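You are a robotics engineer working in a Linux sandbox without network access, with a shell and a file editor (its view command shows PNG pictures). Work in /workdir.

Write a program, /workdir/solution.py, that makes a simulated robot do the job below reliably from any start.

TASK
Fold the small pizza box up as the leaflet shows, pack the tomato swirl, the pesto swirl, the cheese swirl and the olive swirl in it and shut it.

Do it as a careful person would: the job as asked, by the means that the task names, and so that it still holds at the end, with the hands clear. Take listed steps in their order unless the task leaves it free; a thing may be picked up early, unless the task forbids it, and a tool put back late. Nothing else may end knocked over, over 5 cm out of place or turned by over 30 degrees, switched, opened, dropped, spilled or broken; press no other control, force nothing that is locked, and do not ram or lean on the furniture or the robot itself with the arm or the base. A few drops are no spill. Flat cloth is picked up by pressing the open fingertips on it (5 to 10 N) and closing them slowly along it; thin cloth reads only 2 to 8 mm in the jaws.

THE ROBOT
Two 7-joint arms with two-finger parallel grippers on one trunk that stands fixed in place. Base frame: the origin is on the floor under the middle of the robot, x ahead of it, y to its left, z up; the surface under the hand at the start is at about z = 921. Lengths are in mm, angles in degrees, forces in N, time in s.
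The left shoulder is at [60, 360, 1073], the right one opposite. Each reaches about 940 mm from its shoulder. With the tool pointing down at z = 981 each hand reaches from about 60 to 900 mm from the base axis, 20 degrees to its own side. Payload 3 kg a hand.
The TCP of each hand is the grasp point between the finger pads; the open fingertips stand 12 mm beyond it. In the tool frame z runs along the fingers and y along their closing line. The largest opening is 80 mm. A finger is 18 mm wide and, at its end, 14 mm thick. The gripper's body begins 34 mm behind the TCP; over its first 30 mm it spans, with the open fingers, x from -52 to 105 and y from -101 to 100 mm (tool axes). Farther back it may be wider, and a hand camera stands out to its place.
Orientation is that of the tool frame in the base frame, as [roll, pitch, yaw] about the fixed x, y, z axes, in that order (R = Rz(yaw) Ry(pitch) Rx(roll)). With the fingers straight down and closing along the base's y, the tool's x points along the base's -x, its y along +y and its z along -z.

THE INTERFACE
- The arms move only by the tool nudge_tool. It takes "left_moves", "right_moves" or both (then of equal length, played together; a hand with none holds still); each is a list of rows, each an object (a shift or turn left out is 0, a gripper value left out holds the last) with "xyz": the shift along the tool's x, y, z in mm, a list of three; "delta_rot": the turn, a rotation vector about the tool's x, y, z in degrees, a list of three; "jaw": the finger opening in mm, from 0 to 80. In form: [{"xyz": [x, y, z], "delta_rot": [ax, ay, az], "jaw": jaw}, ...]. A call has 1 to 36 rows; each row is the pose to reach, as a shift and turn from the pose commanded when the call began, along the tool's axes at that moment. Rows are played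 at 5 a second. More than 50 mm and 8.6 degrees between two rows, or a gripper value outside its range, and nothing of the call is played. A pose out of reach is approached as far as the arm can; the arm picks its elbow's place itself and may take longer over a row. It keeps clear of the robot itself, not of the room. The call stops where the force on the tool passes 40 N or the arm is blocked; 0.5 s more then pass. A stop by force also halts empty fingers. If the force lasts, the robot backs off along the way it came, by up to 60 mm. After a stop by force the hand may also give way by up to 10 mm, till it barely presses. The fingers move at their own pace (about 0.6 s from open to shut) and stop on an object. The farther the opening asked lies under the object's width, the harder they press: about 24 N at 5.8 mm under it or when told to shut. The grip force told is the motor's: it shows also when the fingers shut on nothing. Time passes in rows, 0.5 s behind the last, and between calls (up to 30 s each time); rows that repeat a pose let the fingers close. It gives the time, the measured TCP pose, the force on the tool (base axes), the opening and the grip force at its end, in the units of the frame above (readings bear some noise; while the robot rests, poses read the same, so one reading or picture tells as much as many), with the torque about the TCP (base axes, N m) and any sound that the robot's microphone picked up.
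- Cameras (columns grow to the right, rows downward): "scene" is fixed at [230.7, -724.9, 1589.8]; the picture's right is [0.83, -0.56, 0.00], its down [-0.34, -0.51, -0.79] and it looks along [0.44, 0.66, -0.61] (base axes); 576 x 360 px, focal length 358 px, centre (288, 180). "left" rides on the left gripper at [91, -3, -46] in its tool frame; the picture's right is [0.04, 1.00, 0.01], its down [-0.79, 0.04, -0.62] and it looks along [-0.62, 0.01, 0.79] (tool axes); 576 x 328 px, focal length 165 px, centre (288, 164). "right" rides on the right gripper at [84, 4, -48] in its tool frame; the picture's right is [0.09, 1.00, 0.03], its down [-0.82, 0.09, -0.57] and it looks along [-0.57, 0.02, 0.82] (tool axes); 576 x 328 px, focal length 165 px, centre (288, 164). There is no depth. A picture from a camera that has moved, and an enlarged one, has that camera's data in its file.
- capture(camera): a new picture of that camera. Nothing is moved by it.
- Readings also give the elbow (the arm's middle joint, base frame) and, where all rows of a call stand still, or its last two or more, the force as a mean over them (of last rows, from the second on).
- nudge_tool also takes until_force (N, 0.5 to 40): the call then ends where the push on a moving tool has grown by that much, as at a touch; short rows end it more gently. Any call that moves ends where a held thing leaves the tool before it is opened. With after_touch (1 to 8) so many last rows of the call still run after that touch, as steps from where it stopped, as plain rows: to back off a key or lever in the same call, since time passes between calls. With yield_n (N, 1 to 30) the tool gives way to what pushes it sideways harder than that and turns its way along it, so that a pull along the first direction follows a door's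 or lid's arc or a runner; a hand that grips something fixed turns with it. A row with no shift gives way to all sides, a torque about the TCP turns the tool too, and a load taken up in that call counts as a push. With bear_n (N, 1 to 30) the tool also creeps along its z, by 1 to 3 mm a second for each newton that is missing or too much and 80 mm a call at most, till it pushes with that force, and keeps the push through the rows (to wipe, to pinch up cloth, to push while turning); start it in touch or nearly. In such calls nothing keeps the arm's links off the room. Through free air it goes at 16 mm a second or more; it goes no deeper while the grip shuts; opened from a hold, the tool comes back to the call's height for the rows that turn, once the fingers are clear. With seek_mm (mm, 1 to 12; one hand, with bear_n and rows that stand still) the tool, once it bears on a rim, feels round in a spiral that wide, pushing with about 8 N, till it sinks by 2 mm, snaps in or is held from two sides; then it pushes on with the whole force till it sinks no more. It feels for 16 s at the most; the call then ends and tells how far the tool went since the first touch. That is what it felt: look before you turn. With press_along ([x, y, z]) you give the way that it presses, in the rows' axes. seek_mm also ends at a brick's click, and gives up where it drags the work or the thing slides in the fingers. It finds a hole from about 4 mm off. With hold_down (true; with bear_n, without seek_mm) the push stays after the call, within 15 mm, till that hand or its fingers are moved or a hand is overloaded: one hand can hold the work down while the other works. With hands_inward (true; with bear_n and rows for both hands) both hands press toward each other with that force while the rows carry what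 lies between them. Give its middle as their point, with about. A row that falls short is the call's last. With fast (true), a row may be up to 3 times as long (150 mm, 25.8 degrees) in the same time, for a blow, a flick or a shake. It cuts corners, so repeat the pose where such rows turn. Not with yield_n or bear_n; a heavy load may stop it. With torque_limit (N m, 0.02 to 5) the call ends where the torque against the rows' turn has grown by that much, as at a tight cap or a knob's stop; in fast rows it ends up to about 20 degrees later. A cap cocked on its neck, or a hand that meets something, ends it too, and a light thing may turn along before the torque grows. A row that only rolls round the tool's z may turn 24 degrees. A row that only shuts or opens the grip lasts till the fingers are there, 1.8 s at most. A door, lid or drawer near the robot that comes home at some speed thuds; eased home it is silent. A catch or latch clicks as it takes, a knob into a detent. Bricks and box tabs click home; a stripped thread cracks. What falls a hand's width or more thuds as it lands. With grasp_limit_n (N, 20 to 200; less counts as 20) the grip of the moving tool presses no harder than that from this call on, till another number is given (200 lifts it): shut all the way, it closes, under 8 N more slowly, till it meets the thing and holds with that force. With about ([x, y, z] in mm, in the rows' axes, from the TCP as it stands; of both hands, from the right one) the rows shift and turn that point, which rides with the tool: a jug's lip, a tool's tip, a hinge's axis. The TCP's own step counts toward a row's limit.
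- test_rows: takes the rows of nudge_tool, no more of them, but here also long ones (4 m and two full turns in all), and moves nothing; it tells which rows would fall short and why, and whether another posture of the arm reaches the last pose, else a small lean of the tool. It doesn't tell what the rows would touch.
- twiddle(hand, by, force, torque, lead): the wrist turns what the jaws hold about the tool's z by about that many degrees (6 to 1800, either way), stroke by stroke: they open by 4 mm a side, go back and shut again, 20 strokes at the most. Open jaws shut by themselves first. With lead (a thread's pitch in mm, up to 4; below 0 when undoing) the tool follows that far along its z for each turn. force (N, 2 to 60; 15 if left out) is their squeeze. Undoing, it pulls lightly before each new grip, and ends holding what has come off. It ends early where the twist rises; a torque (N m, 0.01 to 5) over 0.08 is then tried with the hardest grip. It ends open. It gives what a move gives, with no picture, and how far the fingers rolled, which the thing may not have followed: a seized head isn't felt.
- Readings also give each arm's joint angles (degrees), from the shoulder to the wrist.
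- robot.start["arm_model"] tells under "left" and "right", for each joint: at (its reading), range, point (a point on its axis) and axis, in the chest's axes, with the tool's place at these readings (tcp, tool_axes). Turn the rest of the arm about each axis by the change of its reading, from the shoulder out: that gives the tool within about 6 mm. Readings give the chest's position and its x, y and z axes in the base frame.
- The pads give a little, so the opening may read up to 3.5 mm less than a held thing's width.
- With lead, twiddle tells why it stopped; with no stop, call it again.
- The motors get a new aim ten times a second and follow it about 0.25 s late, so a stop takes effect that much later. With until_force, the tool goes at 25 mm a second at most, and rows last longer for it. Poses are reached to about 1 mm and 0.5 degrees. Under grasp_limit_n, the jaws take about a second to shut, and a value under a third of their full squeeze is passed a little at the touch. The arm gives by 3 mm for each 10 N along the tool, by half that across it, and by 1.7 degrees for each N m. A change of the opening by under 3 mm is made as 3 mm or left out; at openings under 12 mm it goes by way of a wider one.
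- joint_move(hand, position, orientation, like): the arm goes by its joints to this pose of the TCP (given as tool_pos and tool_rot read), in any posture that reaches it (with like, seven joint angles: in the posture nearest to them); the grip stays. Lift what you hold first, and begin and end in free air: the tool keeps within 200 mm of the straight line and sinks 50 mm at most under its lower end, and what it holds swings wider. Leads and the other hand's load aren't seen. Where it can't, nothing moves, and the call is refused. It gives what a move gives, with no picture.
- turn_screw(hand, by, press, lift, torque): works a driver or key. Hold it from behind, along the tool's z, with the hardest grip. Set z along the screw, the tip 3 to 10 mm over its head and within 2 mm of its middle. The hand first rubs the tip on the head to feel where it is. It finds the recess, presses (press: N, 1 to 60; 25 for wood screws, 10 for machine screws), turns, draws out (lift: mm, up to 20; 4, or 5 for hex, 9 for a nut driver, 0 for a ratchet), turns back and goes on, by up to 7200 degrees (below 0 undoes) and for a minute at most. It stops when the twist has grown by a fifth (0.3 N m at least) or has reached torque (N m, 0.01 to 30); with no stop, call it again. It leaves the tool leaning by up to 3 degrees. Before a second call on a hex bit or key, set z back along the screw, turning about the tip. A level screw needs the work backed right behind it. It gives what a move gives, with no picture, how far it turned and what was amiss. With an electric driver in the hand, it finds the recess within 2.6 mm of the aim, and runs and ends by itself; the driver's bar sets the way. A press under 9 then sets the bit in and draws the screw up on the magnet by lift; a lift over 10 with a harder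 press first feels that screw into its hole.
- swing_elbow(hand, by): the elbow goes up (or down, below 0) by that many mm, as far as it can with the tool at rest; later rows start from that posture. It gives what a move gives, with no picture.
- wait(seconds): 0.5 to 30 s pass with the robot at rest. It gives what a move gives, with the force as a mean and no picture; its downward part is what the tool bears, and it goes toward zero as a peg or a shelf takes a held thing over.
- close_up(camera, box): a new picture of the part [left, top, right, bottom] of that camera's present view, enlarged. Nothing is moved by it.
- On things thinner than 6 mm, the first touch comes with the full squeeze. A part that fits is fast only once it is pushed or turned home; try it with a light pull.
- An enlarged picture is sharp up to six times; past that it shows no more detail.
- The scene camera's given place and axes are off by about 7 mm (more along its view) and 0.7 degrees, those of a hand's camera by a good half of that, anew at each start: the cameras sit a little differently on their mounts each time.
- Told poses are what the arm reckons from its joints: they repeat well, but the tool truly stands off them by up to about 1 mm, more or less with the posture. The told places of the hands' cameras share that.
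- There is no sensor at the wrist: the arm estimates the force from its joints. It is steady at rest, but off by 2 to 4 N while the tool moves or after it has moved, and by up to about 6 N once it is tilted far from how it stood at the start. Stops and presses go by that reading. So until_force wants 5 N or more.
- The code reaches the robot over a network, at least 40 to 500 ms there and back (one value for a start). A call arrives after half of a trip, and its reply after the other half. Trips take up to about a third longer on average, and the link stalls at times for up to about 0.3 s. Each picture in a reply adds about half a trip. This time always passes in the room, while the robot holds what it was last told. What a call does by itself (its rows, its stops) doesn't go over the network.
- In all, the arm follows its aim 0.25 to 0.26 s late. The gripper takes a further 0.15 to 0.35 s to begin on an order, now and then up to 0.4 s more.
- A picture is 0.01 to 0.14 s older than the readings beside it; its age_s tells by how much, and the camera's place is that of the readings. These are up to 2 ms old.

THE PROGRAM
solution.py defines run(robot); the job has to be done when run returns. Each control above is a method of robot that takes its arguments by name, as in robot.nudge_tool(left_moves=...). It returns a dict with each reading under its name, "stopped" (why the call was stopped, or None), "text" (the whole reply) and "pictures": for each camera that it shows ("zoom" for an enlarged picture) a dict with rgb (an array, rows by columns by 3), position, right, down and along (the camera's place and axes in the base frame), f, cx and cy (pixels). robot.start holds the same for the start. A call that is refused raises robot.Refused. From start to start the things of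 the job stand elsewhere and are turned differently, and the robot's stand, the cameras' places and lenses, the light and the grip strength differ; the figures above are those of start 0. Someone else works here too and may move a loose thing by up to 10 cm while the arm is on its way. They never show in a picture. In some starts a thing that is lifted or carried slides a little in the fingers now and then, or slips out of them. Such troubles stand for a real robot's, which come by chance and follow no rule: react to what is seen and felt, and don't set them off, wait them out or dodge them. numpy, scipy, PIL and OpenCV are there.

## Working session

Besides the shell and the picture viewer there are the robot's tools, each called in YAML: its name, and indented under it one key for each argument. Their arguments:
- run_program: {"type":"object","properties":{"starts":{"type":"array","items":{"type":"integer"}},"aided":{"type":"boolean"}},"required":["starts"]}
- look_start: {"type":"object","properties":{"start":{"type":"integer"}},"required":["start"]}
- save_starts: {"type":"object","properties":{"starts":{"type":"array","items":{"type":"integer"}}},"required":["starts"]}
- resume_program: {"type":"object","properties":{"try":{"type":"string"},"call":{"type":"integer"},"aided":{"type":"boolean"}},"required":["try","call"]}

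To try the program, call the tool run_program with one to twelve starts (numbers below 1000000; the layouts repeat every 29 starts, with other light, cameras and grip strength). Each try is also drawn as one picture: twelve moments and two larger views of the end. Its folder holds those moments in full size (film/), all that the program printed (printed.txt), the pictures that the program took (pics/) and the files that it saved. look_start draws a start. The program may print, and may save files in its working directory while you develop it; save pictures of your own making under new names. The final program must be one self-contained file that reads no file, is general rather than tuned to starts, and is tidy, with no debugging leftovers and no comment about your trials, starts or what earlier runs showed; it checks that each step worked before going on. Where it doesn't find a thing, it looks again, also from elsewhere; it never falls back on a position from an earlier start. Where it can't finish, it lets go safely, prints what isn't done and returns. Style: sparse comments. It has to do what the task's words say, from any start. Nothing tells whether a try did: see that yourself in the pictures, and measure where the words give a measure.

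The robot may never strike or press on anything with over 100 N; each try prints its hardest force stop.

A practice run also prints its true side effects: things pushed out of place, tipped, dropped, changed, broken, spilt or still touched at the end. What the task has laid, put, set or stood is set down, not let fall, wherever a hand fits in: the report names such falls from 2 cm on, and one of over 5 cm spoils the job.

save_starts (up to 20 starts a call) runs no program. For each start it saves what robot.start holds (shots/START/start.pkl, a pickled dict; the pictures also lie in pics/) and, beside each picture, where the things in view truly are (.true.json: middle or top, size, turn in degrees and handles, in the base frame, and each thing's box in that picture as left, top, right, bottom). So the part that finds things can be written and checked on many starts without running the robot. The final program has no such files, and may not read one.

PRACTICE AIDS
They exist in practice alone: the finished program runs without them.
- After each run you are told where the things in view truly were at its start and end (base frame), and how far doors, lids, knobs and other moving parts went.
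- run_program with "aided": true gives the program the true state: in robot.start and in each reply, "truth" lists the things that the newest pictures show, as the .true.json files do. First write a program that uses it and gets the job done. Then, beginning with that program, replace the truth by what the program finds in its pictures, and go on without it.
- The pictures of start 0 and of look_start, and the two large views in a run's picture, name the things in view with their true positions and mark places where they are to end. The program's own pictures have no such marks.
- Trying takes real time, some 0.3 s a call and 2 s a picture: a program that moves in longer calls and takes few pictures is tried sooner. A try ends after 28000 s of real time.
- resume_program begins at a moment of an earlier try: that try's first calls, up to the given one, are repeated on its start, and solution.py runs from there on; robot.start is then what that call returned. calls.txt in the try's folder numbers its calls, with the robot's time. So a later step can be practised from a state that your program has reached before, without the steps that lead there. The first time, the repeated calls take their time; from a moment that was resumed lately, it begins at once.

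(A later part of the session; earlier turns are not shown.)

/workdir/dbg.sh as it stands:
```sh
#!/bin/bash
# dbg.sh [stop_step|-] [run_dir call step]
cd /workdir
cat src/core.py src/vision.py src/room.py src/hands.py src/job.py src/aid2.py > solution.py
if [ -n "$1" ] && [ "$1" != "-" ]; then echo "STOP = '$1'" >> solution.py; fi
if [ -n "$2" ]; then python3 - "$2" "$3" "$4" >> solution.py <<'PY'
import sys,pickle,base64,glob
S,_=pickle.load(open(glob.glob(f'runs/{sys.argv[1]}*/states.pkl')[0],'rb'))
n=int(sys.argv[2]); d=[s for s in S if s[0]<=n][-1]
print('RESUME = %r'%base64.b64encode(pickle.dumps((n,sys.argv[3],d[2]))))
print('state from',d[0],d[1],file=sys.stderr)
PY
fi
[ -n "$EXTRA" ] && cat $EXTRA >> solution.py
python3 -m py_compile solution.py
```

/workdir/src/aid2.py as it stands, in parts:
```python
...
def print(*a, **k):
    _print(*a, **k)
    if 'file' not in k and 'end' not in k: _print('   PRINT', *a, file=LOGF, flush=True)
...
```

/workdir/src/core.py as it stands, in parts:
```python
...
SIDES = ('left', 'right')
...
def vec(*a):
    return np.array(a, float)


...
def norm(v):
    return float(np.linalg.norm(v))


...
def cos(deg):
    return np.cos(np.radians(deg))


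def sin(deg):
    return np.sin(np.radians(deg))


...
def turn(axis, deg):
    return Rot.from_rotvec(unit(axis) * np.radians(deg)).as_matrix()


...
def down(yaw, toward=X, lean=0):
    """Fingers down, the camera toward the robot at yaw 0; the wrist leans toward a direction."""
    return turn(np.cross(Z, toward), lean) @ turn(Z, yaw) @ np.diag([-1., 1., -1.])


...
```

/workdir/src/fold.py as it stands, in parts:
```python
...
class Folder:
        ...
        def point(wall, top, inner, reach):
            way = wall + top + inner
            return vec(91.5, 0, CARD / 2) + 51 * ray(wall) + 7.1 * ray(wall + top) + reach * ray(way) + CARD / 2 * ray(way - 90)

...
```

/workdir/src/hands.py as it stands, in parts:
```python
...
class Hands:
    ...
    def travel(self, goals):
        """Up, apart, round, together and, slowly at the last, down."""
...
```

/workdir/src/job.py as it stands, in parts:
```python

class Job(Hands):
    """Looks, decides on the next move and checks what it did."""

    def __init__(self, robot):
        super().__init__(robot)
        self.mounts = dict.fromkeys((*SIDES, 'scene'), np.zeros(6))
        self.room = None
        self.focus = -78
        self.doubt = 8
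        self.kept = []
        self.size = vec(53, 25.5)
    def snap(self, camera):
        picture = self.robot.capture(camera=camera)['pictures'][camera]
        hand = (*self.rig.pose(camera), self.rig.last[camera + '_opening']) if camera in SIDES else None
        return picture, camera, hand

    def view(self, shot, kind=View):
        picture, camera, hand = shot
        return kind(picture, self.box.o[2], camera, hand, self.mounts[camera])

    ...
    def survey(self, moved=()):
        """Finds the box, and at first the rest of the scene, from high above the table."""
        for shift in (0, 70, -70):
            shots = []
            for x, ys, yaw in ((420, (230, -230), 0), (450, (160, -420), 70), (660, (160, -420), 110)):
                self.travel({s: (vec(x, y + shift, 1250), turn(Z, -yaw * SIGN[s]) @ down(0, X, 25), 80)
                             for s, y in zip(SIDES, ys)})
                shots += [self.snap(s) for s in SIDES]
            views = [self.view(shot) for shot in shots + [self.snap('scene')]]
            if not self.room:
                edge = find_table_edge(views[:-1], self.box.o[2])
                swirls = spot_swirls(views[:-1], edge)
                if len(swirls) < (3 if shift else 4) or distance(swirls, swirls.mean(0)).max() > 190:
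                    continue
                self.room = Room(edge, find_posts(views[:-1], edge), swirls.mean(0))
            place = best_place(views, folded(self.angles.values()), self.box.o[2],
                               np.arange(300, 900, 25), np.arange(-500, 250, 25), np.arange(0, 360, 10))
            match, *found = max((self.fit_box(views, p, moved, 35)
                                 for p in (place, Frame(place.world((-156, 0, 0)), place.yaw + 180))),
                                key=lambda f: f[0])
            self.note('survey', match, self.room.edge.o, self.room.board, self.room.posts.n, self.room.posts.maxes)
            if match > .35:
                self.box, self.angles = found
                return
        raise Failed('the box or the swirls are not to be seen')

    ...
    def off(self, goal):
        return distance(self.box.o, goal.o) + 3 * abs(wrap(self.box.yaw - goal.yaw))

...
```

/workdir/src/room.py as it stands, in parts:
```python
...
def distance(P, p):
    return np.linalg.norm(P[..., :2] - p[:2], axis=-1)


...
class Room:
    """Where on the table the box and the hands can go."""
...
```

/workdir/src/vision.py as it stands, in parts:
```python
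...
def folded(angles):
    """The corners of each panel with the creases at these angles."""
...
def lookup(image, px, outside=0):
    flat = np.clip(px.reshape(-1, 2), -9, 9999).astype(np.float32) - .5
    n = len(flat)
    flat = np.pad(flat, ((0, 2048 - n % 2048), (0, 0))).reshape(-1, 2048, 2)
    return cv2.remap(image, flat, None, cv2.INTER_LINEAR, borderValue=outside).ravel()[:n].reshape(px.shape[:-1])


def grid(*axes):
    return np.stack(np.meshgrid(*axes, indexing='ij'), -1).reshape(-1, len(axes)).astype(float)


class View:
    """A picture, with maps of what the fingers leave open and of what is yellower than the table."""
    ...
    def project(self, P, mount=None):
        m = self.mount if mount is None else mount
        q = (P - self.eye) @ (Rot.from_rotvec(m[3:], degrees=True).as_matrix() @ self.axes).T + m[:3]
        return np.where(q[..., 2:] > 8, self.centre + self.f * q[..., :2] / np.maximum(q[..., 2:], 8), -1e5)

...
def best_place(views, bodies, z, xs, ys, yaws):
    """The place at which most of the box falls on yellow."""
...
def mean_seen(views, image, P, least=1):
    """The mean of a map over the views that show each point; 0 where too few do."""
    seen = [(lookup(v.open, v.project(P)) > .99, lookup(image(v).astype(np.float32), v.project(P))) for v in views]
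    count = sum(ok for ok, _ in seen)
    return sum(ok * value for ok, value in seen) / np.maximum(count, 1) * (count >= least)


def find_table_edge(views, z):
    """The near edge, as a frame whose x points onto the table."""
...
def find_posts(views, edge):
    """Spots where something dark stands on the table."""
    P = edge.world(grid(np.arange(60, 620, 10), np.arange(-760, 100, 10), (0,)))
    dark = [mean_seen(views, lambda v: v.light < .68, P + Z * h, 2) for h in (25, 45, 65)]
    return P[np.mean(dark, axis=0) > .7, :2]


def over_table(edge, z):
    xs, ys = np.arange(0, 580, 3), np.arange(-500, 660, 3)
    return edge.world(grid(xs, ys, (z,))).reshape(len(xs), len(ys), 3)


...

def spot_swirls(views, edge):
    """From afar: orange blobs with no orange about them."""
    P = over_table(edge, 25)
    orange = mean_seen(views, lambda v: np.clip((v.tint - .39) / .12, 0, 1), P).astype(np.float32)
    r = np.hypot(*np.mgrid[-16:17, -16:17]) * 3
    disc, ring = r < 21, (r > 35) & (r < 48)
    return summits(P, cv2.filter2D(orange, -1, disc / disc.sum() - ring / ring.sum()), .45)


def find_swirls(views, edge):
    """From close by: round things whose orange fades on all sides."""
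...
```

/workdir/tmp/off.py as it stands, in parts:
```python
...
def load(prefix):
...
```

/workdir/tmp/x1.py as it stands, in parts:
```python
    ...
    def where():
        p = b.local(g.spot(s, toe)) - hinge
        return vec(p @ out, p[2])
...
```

```bash
cd /workdir && python3 tmp/s3.py 098; grep -h survey runs/098*/log.txt | cut -c1-120
```

```text
098_start3000 edge 236.0 4.5
   spot p3:0.96 c2:0.96 t4:0.95 o2:0.89 t308:0.00 p372:0.00
   find o4:1.00 t4:1.00 p2:1.00 c5:1.00 p300:0.59 p404:0.55
   tower [ 724. -523.  981.] n 73 within45 1 mean [ 698.1 -482.4] far 66 [ 393.  -742.7] [ 801.7 -476.3]
098_start3002 edge 260.0 -0.75
   spot c5:0.95 t3:0.94 o8:0.94 p3:0.92 t386:0.00 o296:0.00
   find c5:1.00 p7:1.00 t2:1.00 o9:1.00 t182:0.60 t396:0.60
   tower [ 708. -604.  986.] n 38 within45 26 mean [ 697.6 -580.9] far 1 [ 692.9 -545.7] [ 692.9 -545.7]
098_start3005 edge 204.0 -6.75
   spot c0:0.86 p5:0.84 t2:0.83 o10:0.45 o34:0.07 o220:0.00
   find t5:0.91 c5:0.90 p7:0.81 o4:0.76 t92:0.75 p365:0.57
   tower [ 599. -527.  990.] n 15 within45 10 mean [ 601.6 -492.1] far 0  
098_start3007 edge 244.0 -4.5
   spot c4:1.00 o0:1.00 p4:0.99 t0:0.99 c304:0.02 c354:0.02
   find c9:1.00 t5:1.00 o9:0.98 p10:0.91 o88:0.63 c198:0.60
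   tower [ 648. -693.  998.] n 81 within45 57 mean [ 645.1 -689.2] far 10 [ 604.1 -786.9] [ 685.2 -641.1]
098_start3010 edge 316.0 0.75
   spot p1:0.98 c5:0.98 o8:0.98 t8:0.97 t411:0.01 t314:0.01
   find t4:1.00 c4:1.00 o1:1.00 p3:1.00 t348:0.57 c84:0.54
   tower [ 769. -588.  981.] n 36 within45 28 mean [ 747.8 -579.7] far 0  
098_start3012 edge 304.0 2.25
   spot p4:0.95 o3:0.93 c4:0.93 t4:0.92 p44:0.00 p538:0.00
   find c6:0.97 t6:0.96 o6:0.94 p6:0.92 p423:0.57 p175:0.57
   tower [ 772. -489.  987.] n 18 within45 10 mean [ 741.5 -467.3] far 1 [ 731.7 -443.5] [ 731.7 -443.5]
098_start3015 edge 260.0 -0.75
   spot t3:0.95 p3:0.91 o3:0.88 c4:0.87 p229:0.12 c196:0.09
   find c3:0.92 t6:0.92 o3:0.87 p7:0.84 c364:0.64 t86:0.63
   tower [ 712. -498.  986.] n 2 within45 0 mean [ 669.  -460.4] far 0  
098_start3017 edge 236.0 -5.25
   spot p4:0.98 t1:0.97 c2:0.96 o3:0.95 t618:0.00 t468:0.00
   find t11:1.00 c8:1.00 p10:0.99 o8:0.98 p88:0.65 c77:0.64
   tower [ 637. -544.  990.] n 12 within45 5 mean [ 630.9 -502.4] far 0  
098_start3020 edge 360.0 -5.25
   spot c5:0.97 t3:0.96 p5:0.89 o4:0.84 c157:0.77 t150:0.63
   find p5:0.95 t6:0.95 c9:0.93 o7:0.91 t132:0.79 o443:0.59
   tower [ 734. -670.  985.] n 52 within45 34 mean [ 732.5 -648.4] far 8 [ 683.5 -632.3] [ 726.1 -603.3]
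098_start3022 edge 212.0 0.75
   spot t2:0.92 o3:0.91 c3:0.90 p3:0.88 c45:0.06 t42:0.03
   find t4:0.91 c6:0.88 o12:0.84 p13:0.82 p111:0.66 o338:0.63
   tower [ 675. -558.  996.] n 20 within45 10 mean [ 661.8 -518.7] far 0  
098_start3025 edge 244.0 -6.0
   spot t12:1.00 p3:0.99 o6:0.99 c4:0.95 o376:0.00 c393:0.00
   find c7:1.00 t15:1.00 o13:0.99 o90:0.65 p15:0.61 p137:0.59
   tower [ 645. -611.  996.] n 49 within45 45 mean [ 639.8 -605.5] far 0  
098_start3027 edge 328.0 -0.75
   spot c12:0.96 t11:0.94 p13:0.92 o8:0.87 c289:0.00 c109:0.00
   find c14:0.90 t16:0.90 o7:0.87 p13:0.85 t451:0.60 t671:0.55
   tower [ 768. -529.  984.] n 33 within45 17 mean [ 737.  -509.1] far 1 [ 711.4 -505.1] [ 711.4 -505.1]
10 11    survey 0.6 [236.   0. 921.] [604.6 278.3 946. ] 74.0 [ 801.7 -473.9]
10 9    survey 0.6 [260.   0. 921.] [633.4 276.6 946. ] 39.0 [ 752.4 -545.7]
20 24    survey 0.5 [204.   0. 921.] [668.7 242.1 946. ] 48.0 [ 627.8 -467.6]
10 9    survey 0.8 [244.   0. 921.] [617.5  42.3 946. ] 82.0 [ 685.2 -634.2]
10 9    survey 0.7 [316.   0. 921.] [734.4 239.7 946. ] 37.0 [ 793.6 -554.3]
10 9    survey 0.7 [304.   0. 921.] [719.7 289.  946. ] 19.0 [ 761.7 -442.4]
10 10    survey 0.7 [260.   0. 921.] [693.4 275.9 946. ] 3.0 [ 674.1 -455.5]
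10 11    survey 0.8 [236.   0. 921.] [689.9 292.2 946. ] 13.0 [ 660.1 -487.5]
10 9    survey 0.7 [360.   0. 921.] [745.6 147.1 946. ] 53.0 [ 780.3 -603.3]
10 11    survey 0.8 [212.   0. 921.] [573.5 233.8 946. ] 21.0 [ 698.9 -503.9]
10 11    survey 0.7 [244.   0. 921.] [701.9 137.6 946. ] 50.0 [ 673.8 -563.1]
10 11    survey 0.7 [328.   0. 921.] [810.8 265.5 946. ] 34.0 [ 771.5 -475.5]
```

```bash
cd /workdir && cat > tmp/s4.py <<'EOF'
exec(open('/workdir/tmp/off.py').read())
rows=[]
for r in sys.argv[1:]:
    job,shot,T,shots=load(r); ns=sorted(shots)[:7]; j=job(0); TT={}
    for n in ns: TT.update(T[n])
    c=vec(*TT['pop-up socket tower']['centre']); row=[]
    for n in (ns[1],ns[3],ns[5],ns[6]):
        v=j.view(shot(n)); u,w=v.project(c).astype(int); im=np.pad(shot(n)[0]['rgb'],((200,200),(200,200),(0,0)))
        row.append(cv2.resize(im[w+200-70:w+200+70,u+200-90:u+200+90],None,fx=1.6,fy=1.6))
    rows.append(np.hstack(row))
Image.fromarray(np.vstack(rows)).save('tmp/v.png')
EOF
python3 tmp/s4.py 098_start3015 098_start3000 098_start3017 098_start3007
```

```text
(no output)
```

View /workdir/tmp/v.png

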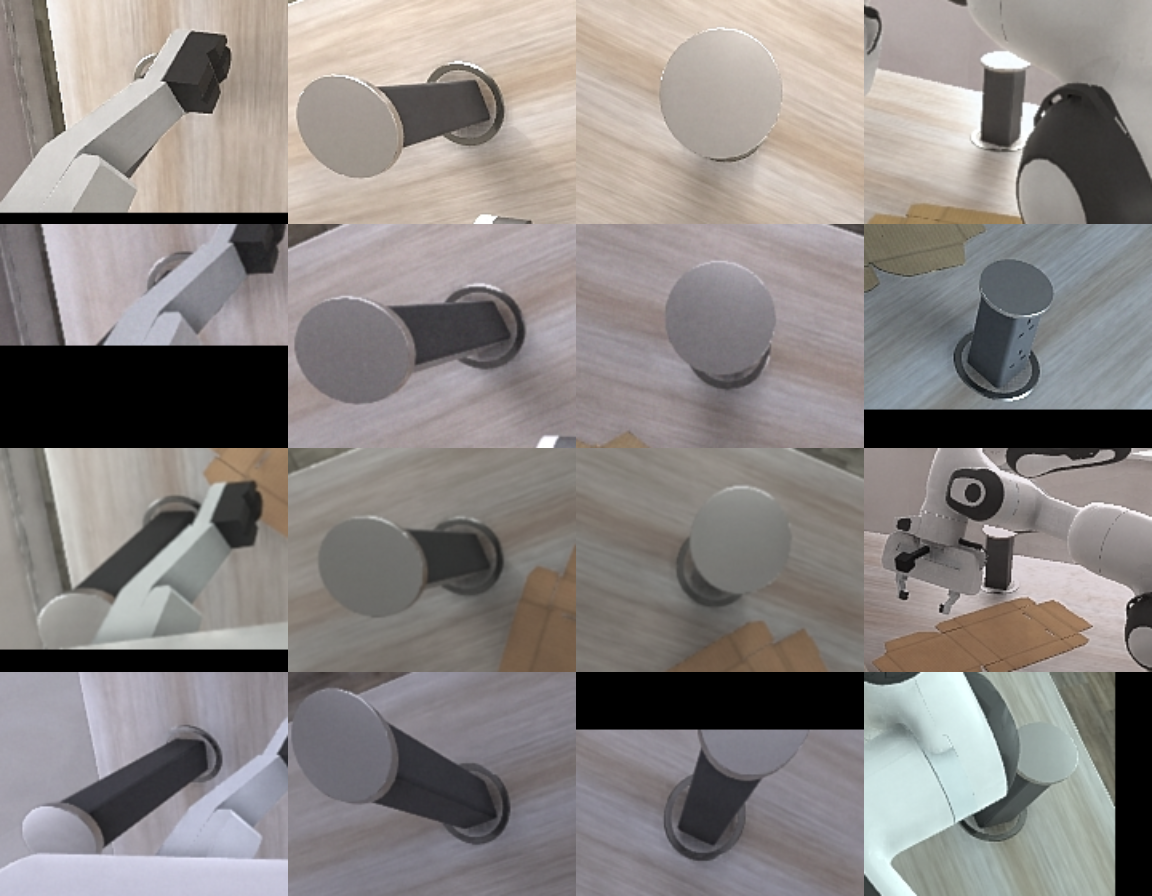

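```bash
cd /workdir && cat > tmp/s5.py <<'EOF'
exec(open('/workdir/tmp/off.py').read())
def summ(P,score):
    sc=score.copy(); SC=[]; F=[]
    for _ in range(6):
        F.append(P[np.unravel_index(sc.argmax(), sc.shape)]); SC.append(sc.max()); sc[np.linalg.norm(P - F[-1], axis=2) < 42] = 0
    return zip(F,SC)
summits=lambda P,s,l:(P,s)
for d in sorted(sum([glob.glob(f'runs/{p}*') for p in sys.argv[1:]],[])):
    r=d.split('/')[1]; job,shot,T,shots=load(r); ns=sorted(shots)[:6]; j=job(0); TT={}
    for n in sorted(shots)[:7]: TT.update(T[n])
    names=[k for k in TT if 'swirl' in k]; S=np.array([TT[k]['centre'] for k in names])
    V=[j.view(shot(n),PastryView) for n in ns]; e=find_table_edge(V,921); P,a=spot_swirls(V,e)
    P,b=find_swirls(V[::2],e)
    print(r,' '.join('%s%d:%.2f'%(names[distance(S,p).argmin()][0],distance(S,p).min(),s) for p,s in summ(P,a+b)))
EOF
python3 tmp/s5.py 097 098
cat > tmp/s6.py <<'EOF'
exec(open('/workdir/tmp/off.py').read())
job,shot,T,shots=load('098_start3000'); ns=sorted(shots); j=job(0); pic,_,(p0,R0_,jaw)=shot(ns[3])
towers=[]
for d in glob.glob('runs/09[378]*')+glob.glob('runs/079*'):
    S,sh=pickle.load(open(d+'/states.pkl','rb'))
    for x in sh[:8]:
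        if 'pop-up socket tower' in x[3]: towers.append(tuple(x[3]['pop-up socket tower']['centre'][:2])); break
towers=np.array(sorted(set(towers))); print(len(towers),towers.min(0),towers.max(0))
G=grid(np.arange(560,861,30),np.arange(-740,-430,30))
for x,y,yaw in ((450,-300,50),(450,-330,60),(660,-260,150),(660,-290,160)):
    p,R=vec(x,y,1250),turn(Z,yaw)@down(0,X,25); M=R@R0_.T
    q=dict(pic,position=p+M@(vec(*pic['position'])-p0),**{k:M@vec(*pic[k]) for k in ('right','down','along')})
    v=View(q,921,'right',(p,R,80))
    ok=np.min([lookup(v.open,v.project(np.c_[G,0*G[:,0]+921+h])) for h in (25,45,65)],0)>.99
    # cap occlusion at 65
    s=(v.eye[2]-921-160)/(v.eye[2]-921-65); cap=(1-s)*distance(G,v.eye)<40
    print(x,y,yaw,v.eye.round()); print('\n'.join(''.join(r) for r in np.where(cap,'c',np.where(ok,'.','#')).reshape(11,-1)))
EOF
python3 tmp/s6.py | paste - - - - - - - - - - - - | tr '\t' ' '
```

```text
097_start2935 t4:1.88 c7:1.84 p9:1.59 o6:1.28 p112:0.54 o334:0.52
097_start2940 t12:1.90 c15:1.87 p14:1.83 o8:1.73 t441:0.55 t92:0.43
097_start2955 c4:1.93 t4:1.58 p0:1.58 o6:1.21 p99:0.58 t384:0.53
098_start3000 p3:1.96 t4:1.95 c2:1.95 o2:1.89 p300:0.59 p404:0.55
098_start3002 c5:1.95 t3:1.94 o9:1.92 p4:1.92 t182:0.60 t396:0.60
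098_start3005 c2:1.75 t2:1.74 p7:1.63 o5:1.19 t92:0.75 p365:0.57
098_start3007 c6:1.99 t0:1.97 o6:1.95 p6:1.89 o88:0.63 c198:0.60
098_start3010 c5:1.98 p1:1.98 t6:1.97 o4:1.96 t348:0.57 c86:0.52
098_start3012 c4:1.88 p6:1.86 t3:1.85 o6:1.84 p423:0.57 p175:0.57
098_start3015 t3:1.85 c3:1.78 o3:1.75 p7:1.74 c196:0.72 c364:0.66
098_start3017 t4:1.96 p7:1.95 c3:1.95 o5:1.90 p88:0.65 c77:0.64
098_start3020 t2:1.88 c5:1.87 p5:1.84 o5:1.74 t138:1.19 c155:1.08
098_start3022 t2:1.82 c3:1.77 o7:1.70 p8:1.64 p111:0.66 o338:0.63
098_start3025 t14:1.97 o12:1.95 c4:1.95 p3:1.49 o90:0.65 p137:0.59
098_start3027 c11:1.85 t13:1.83 p13:1.78 o7:1.74 t451:0.60 t671:0.55
15 [ 599. -693.] [ 772. -417.] 450 -300 50 [ 416. -350. 1329.] ........... ........... ........... ........... ........... #.......... ##......... ###........ ###........ ####.......
#####...... 450 -330 60 [ 425. -385. 1329.] #.......... ........... ........... ........... ........... ........... ........... #.......... ##......... ####.......
#####...... 660 -260 150 [ 715. -285. 1329.] ........... ........... ........... ........... ........... ........... ........... ##......... ####....... ######.....
########... 660 -290 160 [ 718. -305. 1329.] ........... ........... ........... ........... ..........c ..........c ..........c ..........c ........... ...........
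###........           
```

```bash
cd /workdir && python3 - <<'EOF'
s=open('src/vision.py').read()
i=s.index('def spot_swirls')
s=s[:i]+'''def roundness(views, P):
    """How evenly the orange fades on all sides of each point."""
    score = seen = 0
    for view in views:
        px = view.project(P)
        shown = lookup(view.open, px) > .99
        orange = np.log(lookup(view.orange, px, 1))
        for a in range(0, 360, 20):
            ring = [np.roll(orange, (-round(r * cos(a)), -round(r * sin(a))), (0, 1)) for r in (6, 7.5, 9.5, 11.5)]
            score += np.clip(np.maximum(ring[0] - ring[2], ring[1] - ring[3]) / .3, -1, 1) * shown / 18
        seen += shown
    return cv2.blur(score / np.maximum(seen, 2), (3, 3))


def find_swirls(views, edge):
    P = over_table(edge, 21)
    return summits(P, roundness(views, P), .72)


def spot_swirls(views, edge):
    """From afar: round orange blobs with no orange about them."""
    P = over_table(edge, 23)
    orange = mean_seen(views, lambda v: np.clip((v.tint - .39) / .12, 0, 1), P).astype(np.float32)
    r = np.hypot(*np.mgrid[-16:17, -16:17]) * 3
    disc, ring = r < 21, (r > 35) & (r < 48)
    blobs = cv2.filter2D(orange, -1, disc / disc.sum() - ring / ring.sum())
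    return summits(P, blobs + roundness([v for v in views if v.side == 'left'], P), .95)
'''
open('src/vision.py','w').write(s)
s=open('src/job.py').read()
old=s[s.index("            shots = []\n            for x, ys, yaw"):s.index("            place = best_place(views, folded(self.angles.values()), self.box.o[2],\n")]
new='''            shots = []
            for stands in LOOKOUTS:
                self.travel({s: (vec(x, y + shift, 1250), turn(Z, yaw) @ down(0, X, 25), 80)
                             for s, (x, y, yaw) in zip(SIDES, stands)})
                shots += [self.snap(s) for s in SIDES]
            if not self.room:
                views = [self.view(shot, PastryView) for shot in shots]
                edge = find_table_edge(views, self.box.o[2])
                swirls = spot_swirls(views, edge)
                if len(swirls) < (3 if shift else 4) or distance(swirls, swirls.mean(0)).max() > 190:
                    continue
                self.room = Room(edge, find_posts(views[3::2], edge), swirls.mean(0))
            views = [self.view(shot) for shot in shots + [self.snap('scene')]]
'''
s=s.replace(old,new)
s=s.replace('''

class Job(Hands):''','''

LOOKOUTS = (((420, 230, 0), (420, -230, 0)), ((450, 160, -70), (450, -330, 60)), ((660, 160, -110), (660, -290, 160)))


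class Job(Hands):''',1)
open('src/job.py','w').write(s)
EOF
head -8 src/job.py; ./dbg.sh - && python3 -c "
for l in (19,20,9,3,6,26,18,5,24,7,14,12): print(l, 3016+l, (3016+l)%29)"
```

```text
LOOKOUTS = (((420, 230, 0), (420, -230, 0)), ((450, 160, -70), (450, -330, 60)), ((660, 160, -110), (660, -290, 160)))


class Job(Hands):
    """Looks, decides on the next move and checks what it did."""

19 3035 19
20 3036 20
9 3025 9
3 3019 3
6 3022 6
26 3042 26
18 3034 18
5 3021 5
24 3040 24
7 3023 7
14 3030 14
12 3028 12
```

run_program:
  starts: [3035,3036,3025,3019,3022,3042,3034,3021,3040,3023,3030,3028]
  aided: true

```text
start 3035: the program ran to its end; ended at 1143 s after 526 calls; force stops 0; side effects: bm yoke tipped; bm yoke on the floor; picture: runs/099_start3035/film.png
truly, at the start (base frame, mm): small pizza box middle [497.0, -328.0, 931.0], turned -103.0 degrees; tomato swirl middle [633.0, 142.0, 955.0], turned -111.0 degrees; small pizza box inside top [499.0, -328.0, 932.0], turned -103.0 degrees; pesto swirl middle [693.0, 96.0, 955.0], turned 33.0 degrees; cheese swirl middle [623.0, 41.0, 955.0], turned 42.0 degrees; olive swirl middle [537.0, 95.0, 955.0], turned -94.0 degrees; small serving board middle [632.0, 88.0, 936.0], turned 128.0 degrees; small pizza box left side middle [522.0, -218.0, 931.0], turned to 0.0 degrees (shut 90.0, open 0.0); small pizza box back wall middle [611.0, -353.0, 931.0], turned to -0.0 degrees (shut 90.0, open 0.0); small pizza box left back ear middle [635.0, -244.0, 931.0], turned to 0.0 degrees (shut 90.0, open 0.0); small pizza box front wall middle [383.0, -302.0, 931.0], turned to -0.0 degrees (shut 90.0, open 0.0); box leaflet middle [930.0, 156.0, 1062.0], turned -88.0 degrees; small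 pizza box left front ear middle [407.0, -193.0, 931.0], turned to -0.0 degrees (shut 90.0, open 0.0); small pizza box right side middle [472.0, -437.0, 931.0], turned to 0.0 degrees (shut 90.0, open 0.0); small pizza box wall top middle [354.0, -296.0, 931.0], turned to -0.0 degrees (shut 90.0, open 0.0); small pizza box right back ear middle [586.0, -463.0, 931.0], turned to 0.0 degrees (shut 90.0, open 0.0)
truly, at the end (base frame, mm): small pizza box lid middle [526.0, -206.0, 983.0], turned to 91.5 degrees (shut 90.0, open 0.0); small pizza box left lid wing middle [468.0, -262.0, 963.0], turned to 91.9 degrees (shut 90.0, open 0.0); small pizza box right lid wing middle [589.0, -156.0, 963.0], turned to 95.6 degrees (shut 90.0, open 0.0); small pizza box left side middle [466.0, -268.0, 957.0], turned to 89.2 degrees (shut 90.0, open 0.0); small pizza box right side middle [596.0, -154.0, 957.0], turned to 89.2 degrees (shut 90.0, open 0.0); small pizza box wall top middle [589.0, -277.0, 982.0], turned to 90.4 degrees (shut 90.0, open 0.0); small pizza box back wall middle [469.0, -142.0, 957.0], turned to 87.9 degrees (shut 90.0, open 0.0); small pizza box lid flap middle [584.0, -271.0, 963.0], turned to 88.2 degrees (shut 90.0, open 0.0); small pizza box inner wall middle [587.0, -275.0, 957.0], turned to 88.8 degrees (shut 90.0, open 0.0); small pizza box front wall middle [591.0, -280.0, 957.0], turned to 89.4 degrees (shut 90.0, open 0.0); small serving board middle [632.0, 88.0, 936.0], turned 128.0 degrees
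truly, parts that move: small pizza box left side turns from 90 (shut) to 0 (open) degrees: 0 at the start, 0 to 137.2 on the way, 89.2 at the end; small pizza box back wall turns from 90 (shut) to 0 (open) degrees: -0 at the start, -0 to 90.7 on the way, 87.9 at the end; small pizza box left back ear turns from 90 (shut) to 0 (open) degrees: 0 at the start, -5.4 to 165 on the way, 92.6 at the end; small pizza box front wall turns from 90 (shut) to 0 (open) degrees: -0 at the start, -0 to 90.5 on the way, 89.4 at the end; small pizza box left front ear turns from 90 (shut) to 0 (open) degrees: -0 at the start, -5.5 to 142.8 on the way, 89.6 at the end; small pizza box right side turns from 90 (shut) to 0 (open) degrees: 0 at the start, 0 to 137.5 on the way, 89.2 at the end; small pizza box wall top turns from 90 (shut) to 0 (open) degrees: -0 at the start, -0.1 to 98.3 on the way, 90.4 at the end; small pizza box right back ear turns from 90 (shut) to 0 (open) degrees: 0 at the start, -5.9 to 167.6 on the way, 92.7 at the end
lay_out 0 0; fold_sides 87 185; fold_ears 156 338; fold_front 215 502; fold_lid 249 583; pack 377 870; shut 476 1029; The box is folded, packed and shut.

start 3036: the program ran to its end; ended at 1354 s after 595 calls; force stops 5, the hardest at 55 N; side effects: bm yoke tipped; bm yoke on the floor; picture: runs/099_start3036/film.png
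truly, at the start (base frame, mm): small pizza box middle [580.0, -244.0, 935.0], turned 100.0 degrees; tomato swirl middle [578.0, 83.0, 959.0], turned 82.0 degrees; small pizza box inside top [578.0, -244.0, 937.0], turned 100.0 degrees; pesto swirl middle [683.0, 91.0, 959.0], turned -142.0 degrees; cheese swirl middle [557.0, 10.0, 959.0], turned 79.0 degrees; olive swirl middle [650.0, -10.0, 959.0], turned 116.0 degrees; small pizza box back wall middle [464.0, -265.0, 935.0], turned to -0.0 degrees (shut 90.0, open 0.0); small pizza box left back ear middle [485.0, -375.0, 935.0], turned to 0.0 degrees (shut 90.0, open 0.0); small pizza box lid middle [354.0, -285.0, 935.0], turned to 0.0 degrees (shut 90.0, open 0.0); small pizza box right back ear middle [445.0, -154.0, 935.0], turned to 0.0 degrees (shut 90.0, open 0.0); small pizza box left lid wing middle [369.0, -386.0, 935.0], turned to 0.0 degrees (shut 90.0, open 0.0); small pizza box right lid wing middle [332.0, -185.0, 935.0], turned to 0.0 degrees (shut 90.0, open 0.0); small serving board middle [624.0, 43.0, 940.0], turned 174.0 degrees; small pizza box left side middle [600.0, -354.0, 935.0], turned to 0.0 degrees (shut 90.0, open 0.0); small pizza box right side middle [559.0, -133.0, 935.0], turned to 0.0 degrees (shut 90.0, open 0.0); small pizza box lid flap middle [248.0, -304.0, 935.0], turned to 0.0 degrees (shut 90.0, open 0.0)
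truly, at the end (base frame, mm): small pizza box middle [471.0, -261.0, 935.0], turned 33.0 degrees; tomato swirl middle [516.0, -271.0, 950.0], turned 98.0 degrees; small pizza box inside top [470.0, -260.0, 937.0], turned 33.0 degrees; pesto swirl middle [481.0, -217.0, 950.0], turned -131.0 degrees; cheese swirl middle [462.0, -307.0, 949.0], turned 104.0 degrees; olive swirl middle [427.0, -252.0, 950.0], turned 136.0 degrees; small pizza box lid flap middle [440.0, -215.0, 1151.0], turned to 49.1 degrees (shut 90.0, open 0.0); small pizza box right lid wing middle [496.0, -151.0, 1057.0], turned to 92.3 degrees (shut 90.0, open 0.0); small pizza box left lid wing middle [360.0, -240.0, 1057.0], turned to 92.6 degrees (shut 90.0, open 0.0); small pizza box lid middle [417.0, -179.0, 1059.0], turned to 53.6 degrees (shut 90.0, open 0.0); small pizza box right back ear middle [473.0, -158.0, 961.0], turned to 96.8 degrees (shut 90.0, open 0.0); small pizza box left side middle [398.0, -309.0, 961.0], turned to 89.2 degrees (shut 90.0, open 0.0); small pizza box left back ear middle [375.0, -222.0, 961.0], turned to 97.0 degrees (shut 90.0, open 0.0); small pizza box right side middle [543.0, -214.0, 961.0], turned to 89.2 degrees (shut 90.0, open 0.0); small pizza box back wall middle [412.0, -171.0, 956.0], turned to 52.4 degrees (shut 90.0, open 0.0); small pizza box wall top middle [519.0, -335.0, 986.0], turned to 90.6 degrees (shut 90.0, open 0.0)
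truly, parts that move: small pizza box back wall turns from 90 (shut) to 0 (open) degrees: -0 at the start, -0 to 90.7 on the way, 52.4 at the end; small pizza box left back ear turns from 90 (shut) to 0 (open) degrees: 0 at the start, -8.5 to 166.7 on the way, 97 at the end; small pizza box lid turns from 90 (shut) to 0 (open) degrees: 0 at the start, -2.7 to 86.9 on the way, 53.6 at the end; small pizza box right back ear turns from 90 (shut) to 0 (open) degrees: 0 at the start, -3.4 to 165 on the way, 96.8 at the end; small pizza box left lid wing turns from 90 (shut) to 0 (open) degrees: 0 at the start, 0 to 157.2 on the way, 92.6 at the end; small pizza box right lid wing turns from 90 (shut) to 0 (open) degrees: 0 at the start, 0 to 159.1 on the way, 92.3 at the end; small pizza box left side turns from 90 (shut) to 0 (open) degrees: 0 at the start, 0 to 138.7 on the way, 89.2 at the end; small pizza box right side turns from 90 (shut) to 0 (open) degrees: 0 at the start, 0 to 136.2 on the way, 89.2 at the end
lay_out 0 0; fold_sides 68 150; fold_ears 136 310; A move failed: the right hand fell short of its pose
A move failed: the right hand fell short of its pose
fold_front 218 538; fold_lid 252 624; A move failed: the right hand fell short of its pose
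A move failed: the right hand fell short of its pose
pack 380 918; A move failed: a hand was stopped
shut 493 1109; A move failed: a hand was stopped
A move failed: a hand was stopped
A move failed: a hand was stopped
A move failed: a hand was stopped
Stopped: the lid is not shut. Not done: shutting the lid.

start 3025: the program ran to its end; ended at 1195 s after 498 calls; force stops 0; side effects: none; picture: runs/099_start3025/film.png
truly, at the start (base frame, mm): small pizza box middle [717.0, -358.0, 933.0], turned 29.0 degrees; tomato swirl middle [756.0, 96.0, 955.0], turned -134.0 degrees; small pizza box inside top [716.0, -357.0, 935.0], turned 29.0 degrees; pesto swirl middle [661.0, 87.0, 955.0], turned 7.0 degrees; cheese swirl middle [637.0, 198.0, 955.0], turned -65.0 degrees; olive swirl middle [734.0, 187.0, 955.0], turned 145.0 degrees; small pizza box left back ear middle [562.0, -312.0, 933.0], turned to 0.0 degrees (shut 90.0, open 0.0); small pizza box left side middle [619.0, -413.0, 933.0], turned to 0.0 degrees (shut 90.0, open 0.0); small pizza box back wall middle [659.0, -256.0, 933.0], turned to -0.0 degrees (shut 90.0, open 0.0); small pizza box left lid wing middle [514.0, -206.0, 933.0], turned to 0.0 degrees (shut 90.0, open 0.0); small pizza box left front ear middle [677.0, -516.0, 933.0], turned to -0.0 degrees (shut 90.0, open 0.0); pop-up socket tower middle [645.0, -611.0, 996.0], slid to 160.0 (shut 0.0, open -6.0); small pizza box lid middle [604.0, -159.0, 933.0], turned to 0.0 degrees (shut 90.0, open 0.0); small pizza box front wall middle [774.0, -461.0, 933.0], turned to -0.0 degrees (shut 90.0, open 0.0); small pizza box wall top middle [788.0, -486.0, 933.0], turned to -0.0 degrees (shut 90.0, open 0.0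); small pizza box right back ear middle [757.0, -202.0, 933.0], turned to 0.0 degrees (shut 90.0, open 0.0)
truly, at the end (base frame, mm): small pizza box lid middle [543.0, -185.0, 985.0], turned to 91.8 degrees (shut 90.0, open 0.0); small pizza box right lid wing middle [604.0, -134.0, 965.0], turned to 97.6 degrees (shut 90.0, open 0.0); small pizza box left lid wing middle [487.0, -243.0, 965.0], turned to 94.9 degrees (shut 90.0, open 0.0); small pizza box right side middle [612.0, -132.0, 959.0], turned to 89.2 degrees (shut 90.0, open 0.0); small pizza box left side middle [484.0, -250.0, 959.0], turned to 89.2 degrees (shut 90.0, open 0.0); small pizza box back wall middle [485.0, -123.0, 959.0], turned to 87.7 degrees (shut 90.0, open 0.0); small pizza box wall top middle [608.0, -255.0, 984.0], turned to 90.3 degrees (shut 90.0, open 0.0); small pizza box inner wall middle [606.0, -253.0, 959.0], turned to 88.9 degrees (shut 90.0, open 0.0); small pizza box front wall middle [610.0, -258.0, 959.0], turned to 89.4 degrees (shut 90.0, open 0.0); small serving board middle [693.0, 152.0, 938.0], turned -75.0 degrees
truly, parts that move: small pizza box left back ear turns from 90 (shut) to 0 (open) degrees: 0 at the start, -6.5 to 170.5 on the way, 91.1 at the end; small pizza box left side turns from 90 (shut) to 0 (open) degrees: 0 at the start, -0.1 to 137.7 on the way, 89.2 at the end; small pizza box back wall turns from 90 (shut) to 0 (open) degrees: -0 at the start, -0 to 90.8 on the way, 87.7 at the end; small pizza box left lid wing turns from 90 (shut) to 0 (open) degrees: 0 at the start, 0 to 161.3 on the way, 94.9 at the end; small pizza box left front ear turns from 90 (shut) to 0 (open) degrees: -0 at the start, -6.5 to 142.8 on the way, 89.6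 at the end; pop-up socket tower slides from 0 (shut) to -6 (open) mm: 160 at the start, 160 to 160 on the way, 160 at the end; small pizza box lid turns from 90 (shut) to 0 (open) degrees: 0 at the start, -2.5 to 91.8 on the way, 91.8 at the end; small pizza box front wall turns from 90 (shut) to 0 (open) degrees: -0 at the start, -0 to 90.5 on the way, 89.4 at the end
lay_out 0 0; fold_sides 81 194; fold_ears 148 358; fold_front 196 514; fold_lid 231 607; pack 337 874; shut 450 1071; The box is folded, packed and shut.

start 3019: the program ran to its end; ended at 1108 s after 484 calls; force stops 0; side effects: none; picture: runs/099_start3019/film.png
truly, at the start (base frame, mm): small pizza box middle [647.0, -19.0, 931.0], turned -160.0 degrees; tomato swirl middle [786.0, 349.0, 954.0], turned 4.0 degrees; small pizza box inside top [648.0, -20.0, 933.0], turned -160.0 degrees; pesto swirl middle [674.0, 263.0, 954.0], turned -36.0 degrees; cheese swirl middle [797.0, 252.0, 954.0], turned 139.0 degrees; olive swirl middle [666.0, 343.0, 954.0], turned 43.0 degrees; small pizza box right back ear middle [583.0, -167.0, 931.0], turned to 0.0 degrees (shut 90.0, open 0.0); small pizza box right side middle [542.0, -58.0, 931.0], turned to 0.0 degrees (shut 90.0, open 0.0); small pizza box back wall middle [688.0, -129.0, 931.0], turned to -0.0 degrees (shut 90.0, open 0.0); small pizza box right lid wing middle [633.0, -272.0, 931.0], turned to 0.0 degrees (shut 90.0, open 0.0); small pizza box right front ear middle [501.0, 52.0, 931.0], turned to -0.0 degrees (shut 90.0, open 0.0); small pizza box inner wall middle [586.0, 145.0, 931.0], turned to -0.0 degrees (shut 90.0, open 0.0); small pizza box lid middle [727.0, -234.0, 931.0], turned to 0.0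 degrees (shut 90.0, open 0.0); small pizza box front wall middle [606.0, 91.0, 931.0], turned to -0.0 degrees (shut 90.0, open 0.0); small pizza box wall top middle [596.0, 118.0, 931.0], turned to -0.0 degrees (shut 90.0, open 0.0); small serving board middle [738.0, 316.0, 936.0], turned 94.0 degrees
truly, at the end (base frame, mm): small pizza box lid middle [615.0, -116.0, 983.0], turned to 92.1 degrees (shut 90.0, open 0.0); small pizza box right lid wing middle [667.0, -56.0, 963.0], turned to 96.3 degrees (shut 90.0, open 0.0); small pizza box left lid wing middle [568.0, -181.0, 963.0], turned to 95.3 degrees (shut 90.0, open 0.0); small pizza box right side middle [674.0, -52.0, 957.0], turned to 89.3 degrees (shut 90.0, open 0.0); small pizza box left side middle [567.0, -189.0, 957.0], turned to 89.3 degrees (shut 90.0, open 0.0); small pizza box back wall middle [548.0, -63.0, 957.0], turned to 87.7 degrees (shut 90.0, open 0.0); small pizza box wall top middle [690.0, -175.0, 982.0], turned to 91.0 degrees (shut 90.0, open 0.0); small pizza box lid flap middle [683.0, -170.0, 962.0], turned to 87.6 degrees (shut 90.0, open 0.0); small pizza box inner wall middle [687.0, -173.0, 957.0], turned to 88.2 degrees (shut 90.0, open 0.0); small pizza box front wall middle [692.0, -177.0, 957.0], turned to 89.4 degrees (shut 90.0, open 0.0); small serving board middle [738.0, 316.0, 936.0], turned 94.0 degrees
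truly, parts that move: small pizza box right back ear turns from 90 (shut) to 0 (open) degrees: 0 at the start, -5.5 to 166 on the way, 91 at the end; small pizza box right side turns from 90 (shut) to 0 (open) degrees: 0 at the start, 0 to 137.3 on the way, 89.3 at the end; small pizza box back wall turns from 90 (shut) to 0 (open) degrees: -0 at the start, -0.3 to 90.7 on the way, 87.7 at the end; small pizza box right lid wing turns from 90 (shut) to 0 (open) degrees: 0 at the start, 0 to 163.9 on the way, 96.3 at the end; small pizza box right front ear turns from 90 (shut) to 0 (open) degrees: -0 at the start, -5.6 to 148.5 on the way, 89.6 at the end; small pizza box inner wall turns from 90 (shut) to 0 (open) degrees: -0 at the start, -0 to 111.3 on the way, 88.2 at the end; small pizza box lid turns from 90 (shut) to 0 (open) degrees: 0 at the start, -3 to 92.1 on the way, 92.1 at the end; small pizza box front wall turns from 90 (shut) to 0 (open) degrees: -0 at the start, -0 to 90.5 on the way, 89.4 at the end
lay_out 0 0; fold_sides 86 195; fold_ears 153 349; fold_front 199 492; fold_lid 234 577; pack 339 828; shut 436 992; The box is folded, packed and shut.

start 3022: the program ran to its end; ended at 1289 s after 543 calls; force stops 0; side effects: none; picture: runs/099_start3022/film.png
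truly, at the start (base frame, mm): small pizza box middle [543.0, -342.0, 933.0], turned -36.0 degrees; tomato swirl middle [492.0, 261.0, 957.0], turned 113.0 degrees; small pizza box inside top [544.0, -341.0, 935.0], turned -36.0 degrees; pesto swirl middle [629.0, 225.0, 957.0], turned -148.0 degrees; cheese swirl middle [589.0, 293.0, 957.0], turned -141.0 degrees; olive swirl middle [574.0, 162.0, 957.0], turned -171.0 degrees; small pizza box left side middle [452.0, -276.0, 933.0], turned to 0.0 degrees (shut 90.0, open 0.0); small pizza box left back ear middle [521.0, -182.0, 933.0], turned to 0.0 degrees (shut 90.0, open 0.0); small pizza box back wall middle [612.0, -248.0, 933.0], turned to -0.0 degrees (shut 90.0, open 0.0); small pizza box left front ear middle [383.0, -371.0, 933.0], turned to -0.0 degrees (shut 90.0, open 0.0); small pizza box front wall middle [474.0, -437.0, 933.0], turned to -0.0 degrees (shut 90.0, open 0.0); small pizza box right side middle [634.0, -408.0, 933.0], turned to 0.0 degrees (shut 90.0, open 0.0); small pizza box right back ear middle [702.0, -314.0, 933.0], turned to 0.0 degrees (shut 90.0, open 0.0); small pizza box left lid wing middle [598.0, -94.0, 933.0], turned to 0.0 degrees (shut 90.0, open 0.0); small pizza box lid middle [678.0, -157.0, 933.0], turned to 0.0 degrees (shut 90.0, open 0.0); small pizza box wall top middle [457.0, -460.0, 933.0], turned to -0.0 degrees (shut 90.0, open 0.0)
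truly, at the end (base frame, mm): small pizza box lid middle [555.0, -176.0, 985.0], turned to 92.0 degrees (shut 90.0, open 0.0); small pizza box right lid wing middle [614.0, -122.0, 965.0], turned to 95.6 degrees (shut 90.0, open 0.0); small pizza box left lid wing middle [501.0, -235.0, 965.0], turned to 95.5 degrees (shut 90.0, open 0.0); small pizza box right side middle [622.0, -120.0, 959.0], turned to 89.2 degrees (shut 90.0, open 0.0); small pizza box left side middle [499.0, -243.0, 959.0], turned to 89.2 degrees (shut 90.0, open 0.0); small pizza box back wall middle [495.0, -116.0, 959.0], turned to 87.6 degrees (shut 90.0, open 0.0); small pizza box wall top middle [623.0, -244.0, 984.0], turned to 90.3 degrees (shut 90.0, open 0.0); small pizza box inner wall middle [620.0, -241.0, 959.0], turned to 88.9 degrees (shut 90.0, open 0.0); small pizza box front wall middle [625.0, -246.0, 959.0], turned to 89.4 degrees (shut 90.0, open 0.0); small serving board middle [581.0, 247.0, 938.0], turned 42.0 degrees; box leaflet middle [866.0, 200.0, 1064.0], turned -84.0 degrees; pop-up socket tower middle [675.0, -558.0, 996.0], slid to 160.0 (shut 0.0, open -6.0)
truly, parts that move: small pizza box left side turns from 90 (shut) to 0 (open) degrees: 0 at the start, 0 to 137.7 on the way, 89.2 at the end; small pizza box left back ear turns from 90 (shut) to 0 (open) degrees: 0 at the start, -6.4 to 172 on the way, 90.3 at the end; small pizza box back wall turns from 90 (shut) to 0 (open) degrees: -0 at the start, -0 to 90.6 on the way, 87.6 at the end; small pizza box left front ear turns from 90 (shut) to 0 (open) degrees: -0 at the start, -6.5 to 144.9 on the way, 89.6 at the end; small pizza box front wall turns from 90 (shut) to 0 (open) degrees: -0 at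 the start, -0 to 90.5 on the way, 89.4 at the end; small pizza box right side turns from 90 (shut) to 0 (open) degrees: 0 at the start, 0 to 137.5 on the way, 89.2 at the end; small pizza box right back ear turns from 90 (shut) to 0 (open) degrees: 0 at the start, -6.1 to 166 on the way, 90.5 at the end; small pizza box left lid wing turns from 90 (shut) to 0 (open) degrees: 0 at the start, -0.1 to 162.5 on the way, 95.5 at the end
lay_out 0 0; fold_sides 114 274; fold_ears 182 438; fold_front 229 595; fold_lid 263 683; pack 373 955; shut 493 1164; The box is folded, packed and shut.

start 3042: the program ran to its end; ended at 1050 s after 463 calls; force stops 0; side effects: none; picture: runs/099_start3042/film.png
truly, at the start (base frame, mm): small pizza box middle [706.0, -223.0, 919.0], turned 60.0 degrees; tomato swirl middle [759.0, 195.0, 940.0], turned -152.0 degrees; small pizza box inside top [704.0, -223.0, 920.0], turned 60.0 degrees; pesto swirl middle [742.0, 267.0, 940.0], turned -112.0 degrees; cheese swirl middle [852.0, 218.0, 940.0], turned -30.0 degrees; olive swirl middle [851.0, 287.0, 940.0], turned -65.0 degrees; small pizza box back wall middle [604.0, -165.0, 919.0], turned to -0.0 degrees (shut 90.0, open 0.0); small pizza box lid middle [506.0, -110.0, 919.0], turned to 0.0 degrees (shut 90.0, open 0.0); small pizza box left back ear middle [549.0, -263.0, 919.0], turned to 0.0 degrees (shut 90.0, open 0.0); small pizza box left lid wing middle [453.0, -197.0, 919.0], turned to 0.0 degrees (shut 90.0, open 0.0); small pizza box right back ear middle [660.0, -68.0, 919.0], turned to 0.0 degrees (shut 90.0, open 0.0); small pizza box right lid wing middle [554.0, -20.0, 919.0], turned to 0.0 degrees (shut 90.0, open 0.0); small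 pizza box left side middle [650.0, -321.0, 919.0], turned to 0.0 degrees (shut 90.0, open 0.0); small pizza box right side middle [761.0, -126.0, 919.0], turned to 0.0 degrees (shut 90.0, open 0.0); small pizza box lid flap middle [413.0, -57.0, 919.0], turned to 0.0 degrees (shut 90.0, open 0.0); small pizza box front wall middle [808.0, -281.0, 919.0], turned to -0.0 degrees (shut 90.0, open 0.0)
truly, at the end (base frame, mm): small pizza box lid middle [612.0, -116.0, 970.0], turned to 92.0 degrees (shut 90.0, open 0.0); small pizza box right lid wing middle [665.0, -56.0, 950.0], turned to 96.2 degrees (shut 90.0, open 0.0); small pizza box left lid wing middle [565.0, -181.0, 950.0], turned to 95.2 degrees (shut 90.0, open 0.0); small pizza box right side middle [672.0, -53.0, 945.0], turned to 89.2 degrees (shut 90.0, open 0.0); small pizza box left side middle [563.0, -188.0, 945.0], turned to 89.2 degrees (shut 90.0, open 0.0); small pizza box wall top middle [687.0, -176.0, 970.0], turned to 90.1 degrees (shut 90.0, open 0.0); small pizza box back wall middle [546.0, -63.0, 945.0], turned to 87.8 degrees (shut 90.0, open 0.0); small pizza box inner wall middle [684.0, -174.0, 945.0], turned to 89.1 degrees (shut 90.0, open 0.0); small pizza box front wall middle [689.0, -178.0, 945.0], turned to 89.4 degrees (shut 90.0, open 0.0); small serving board middle [785.0, 254.0, 923.0], turned -82.0 degrees
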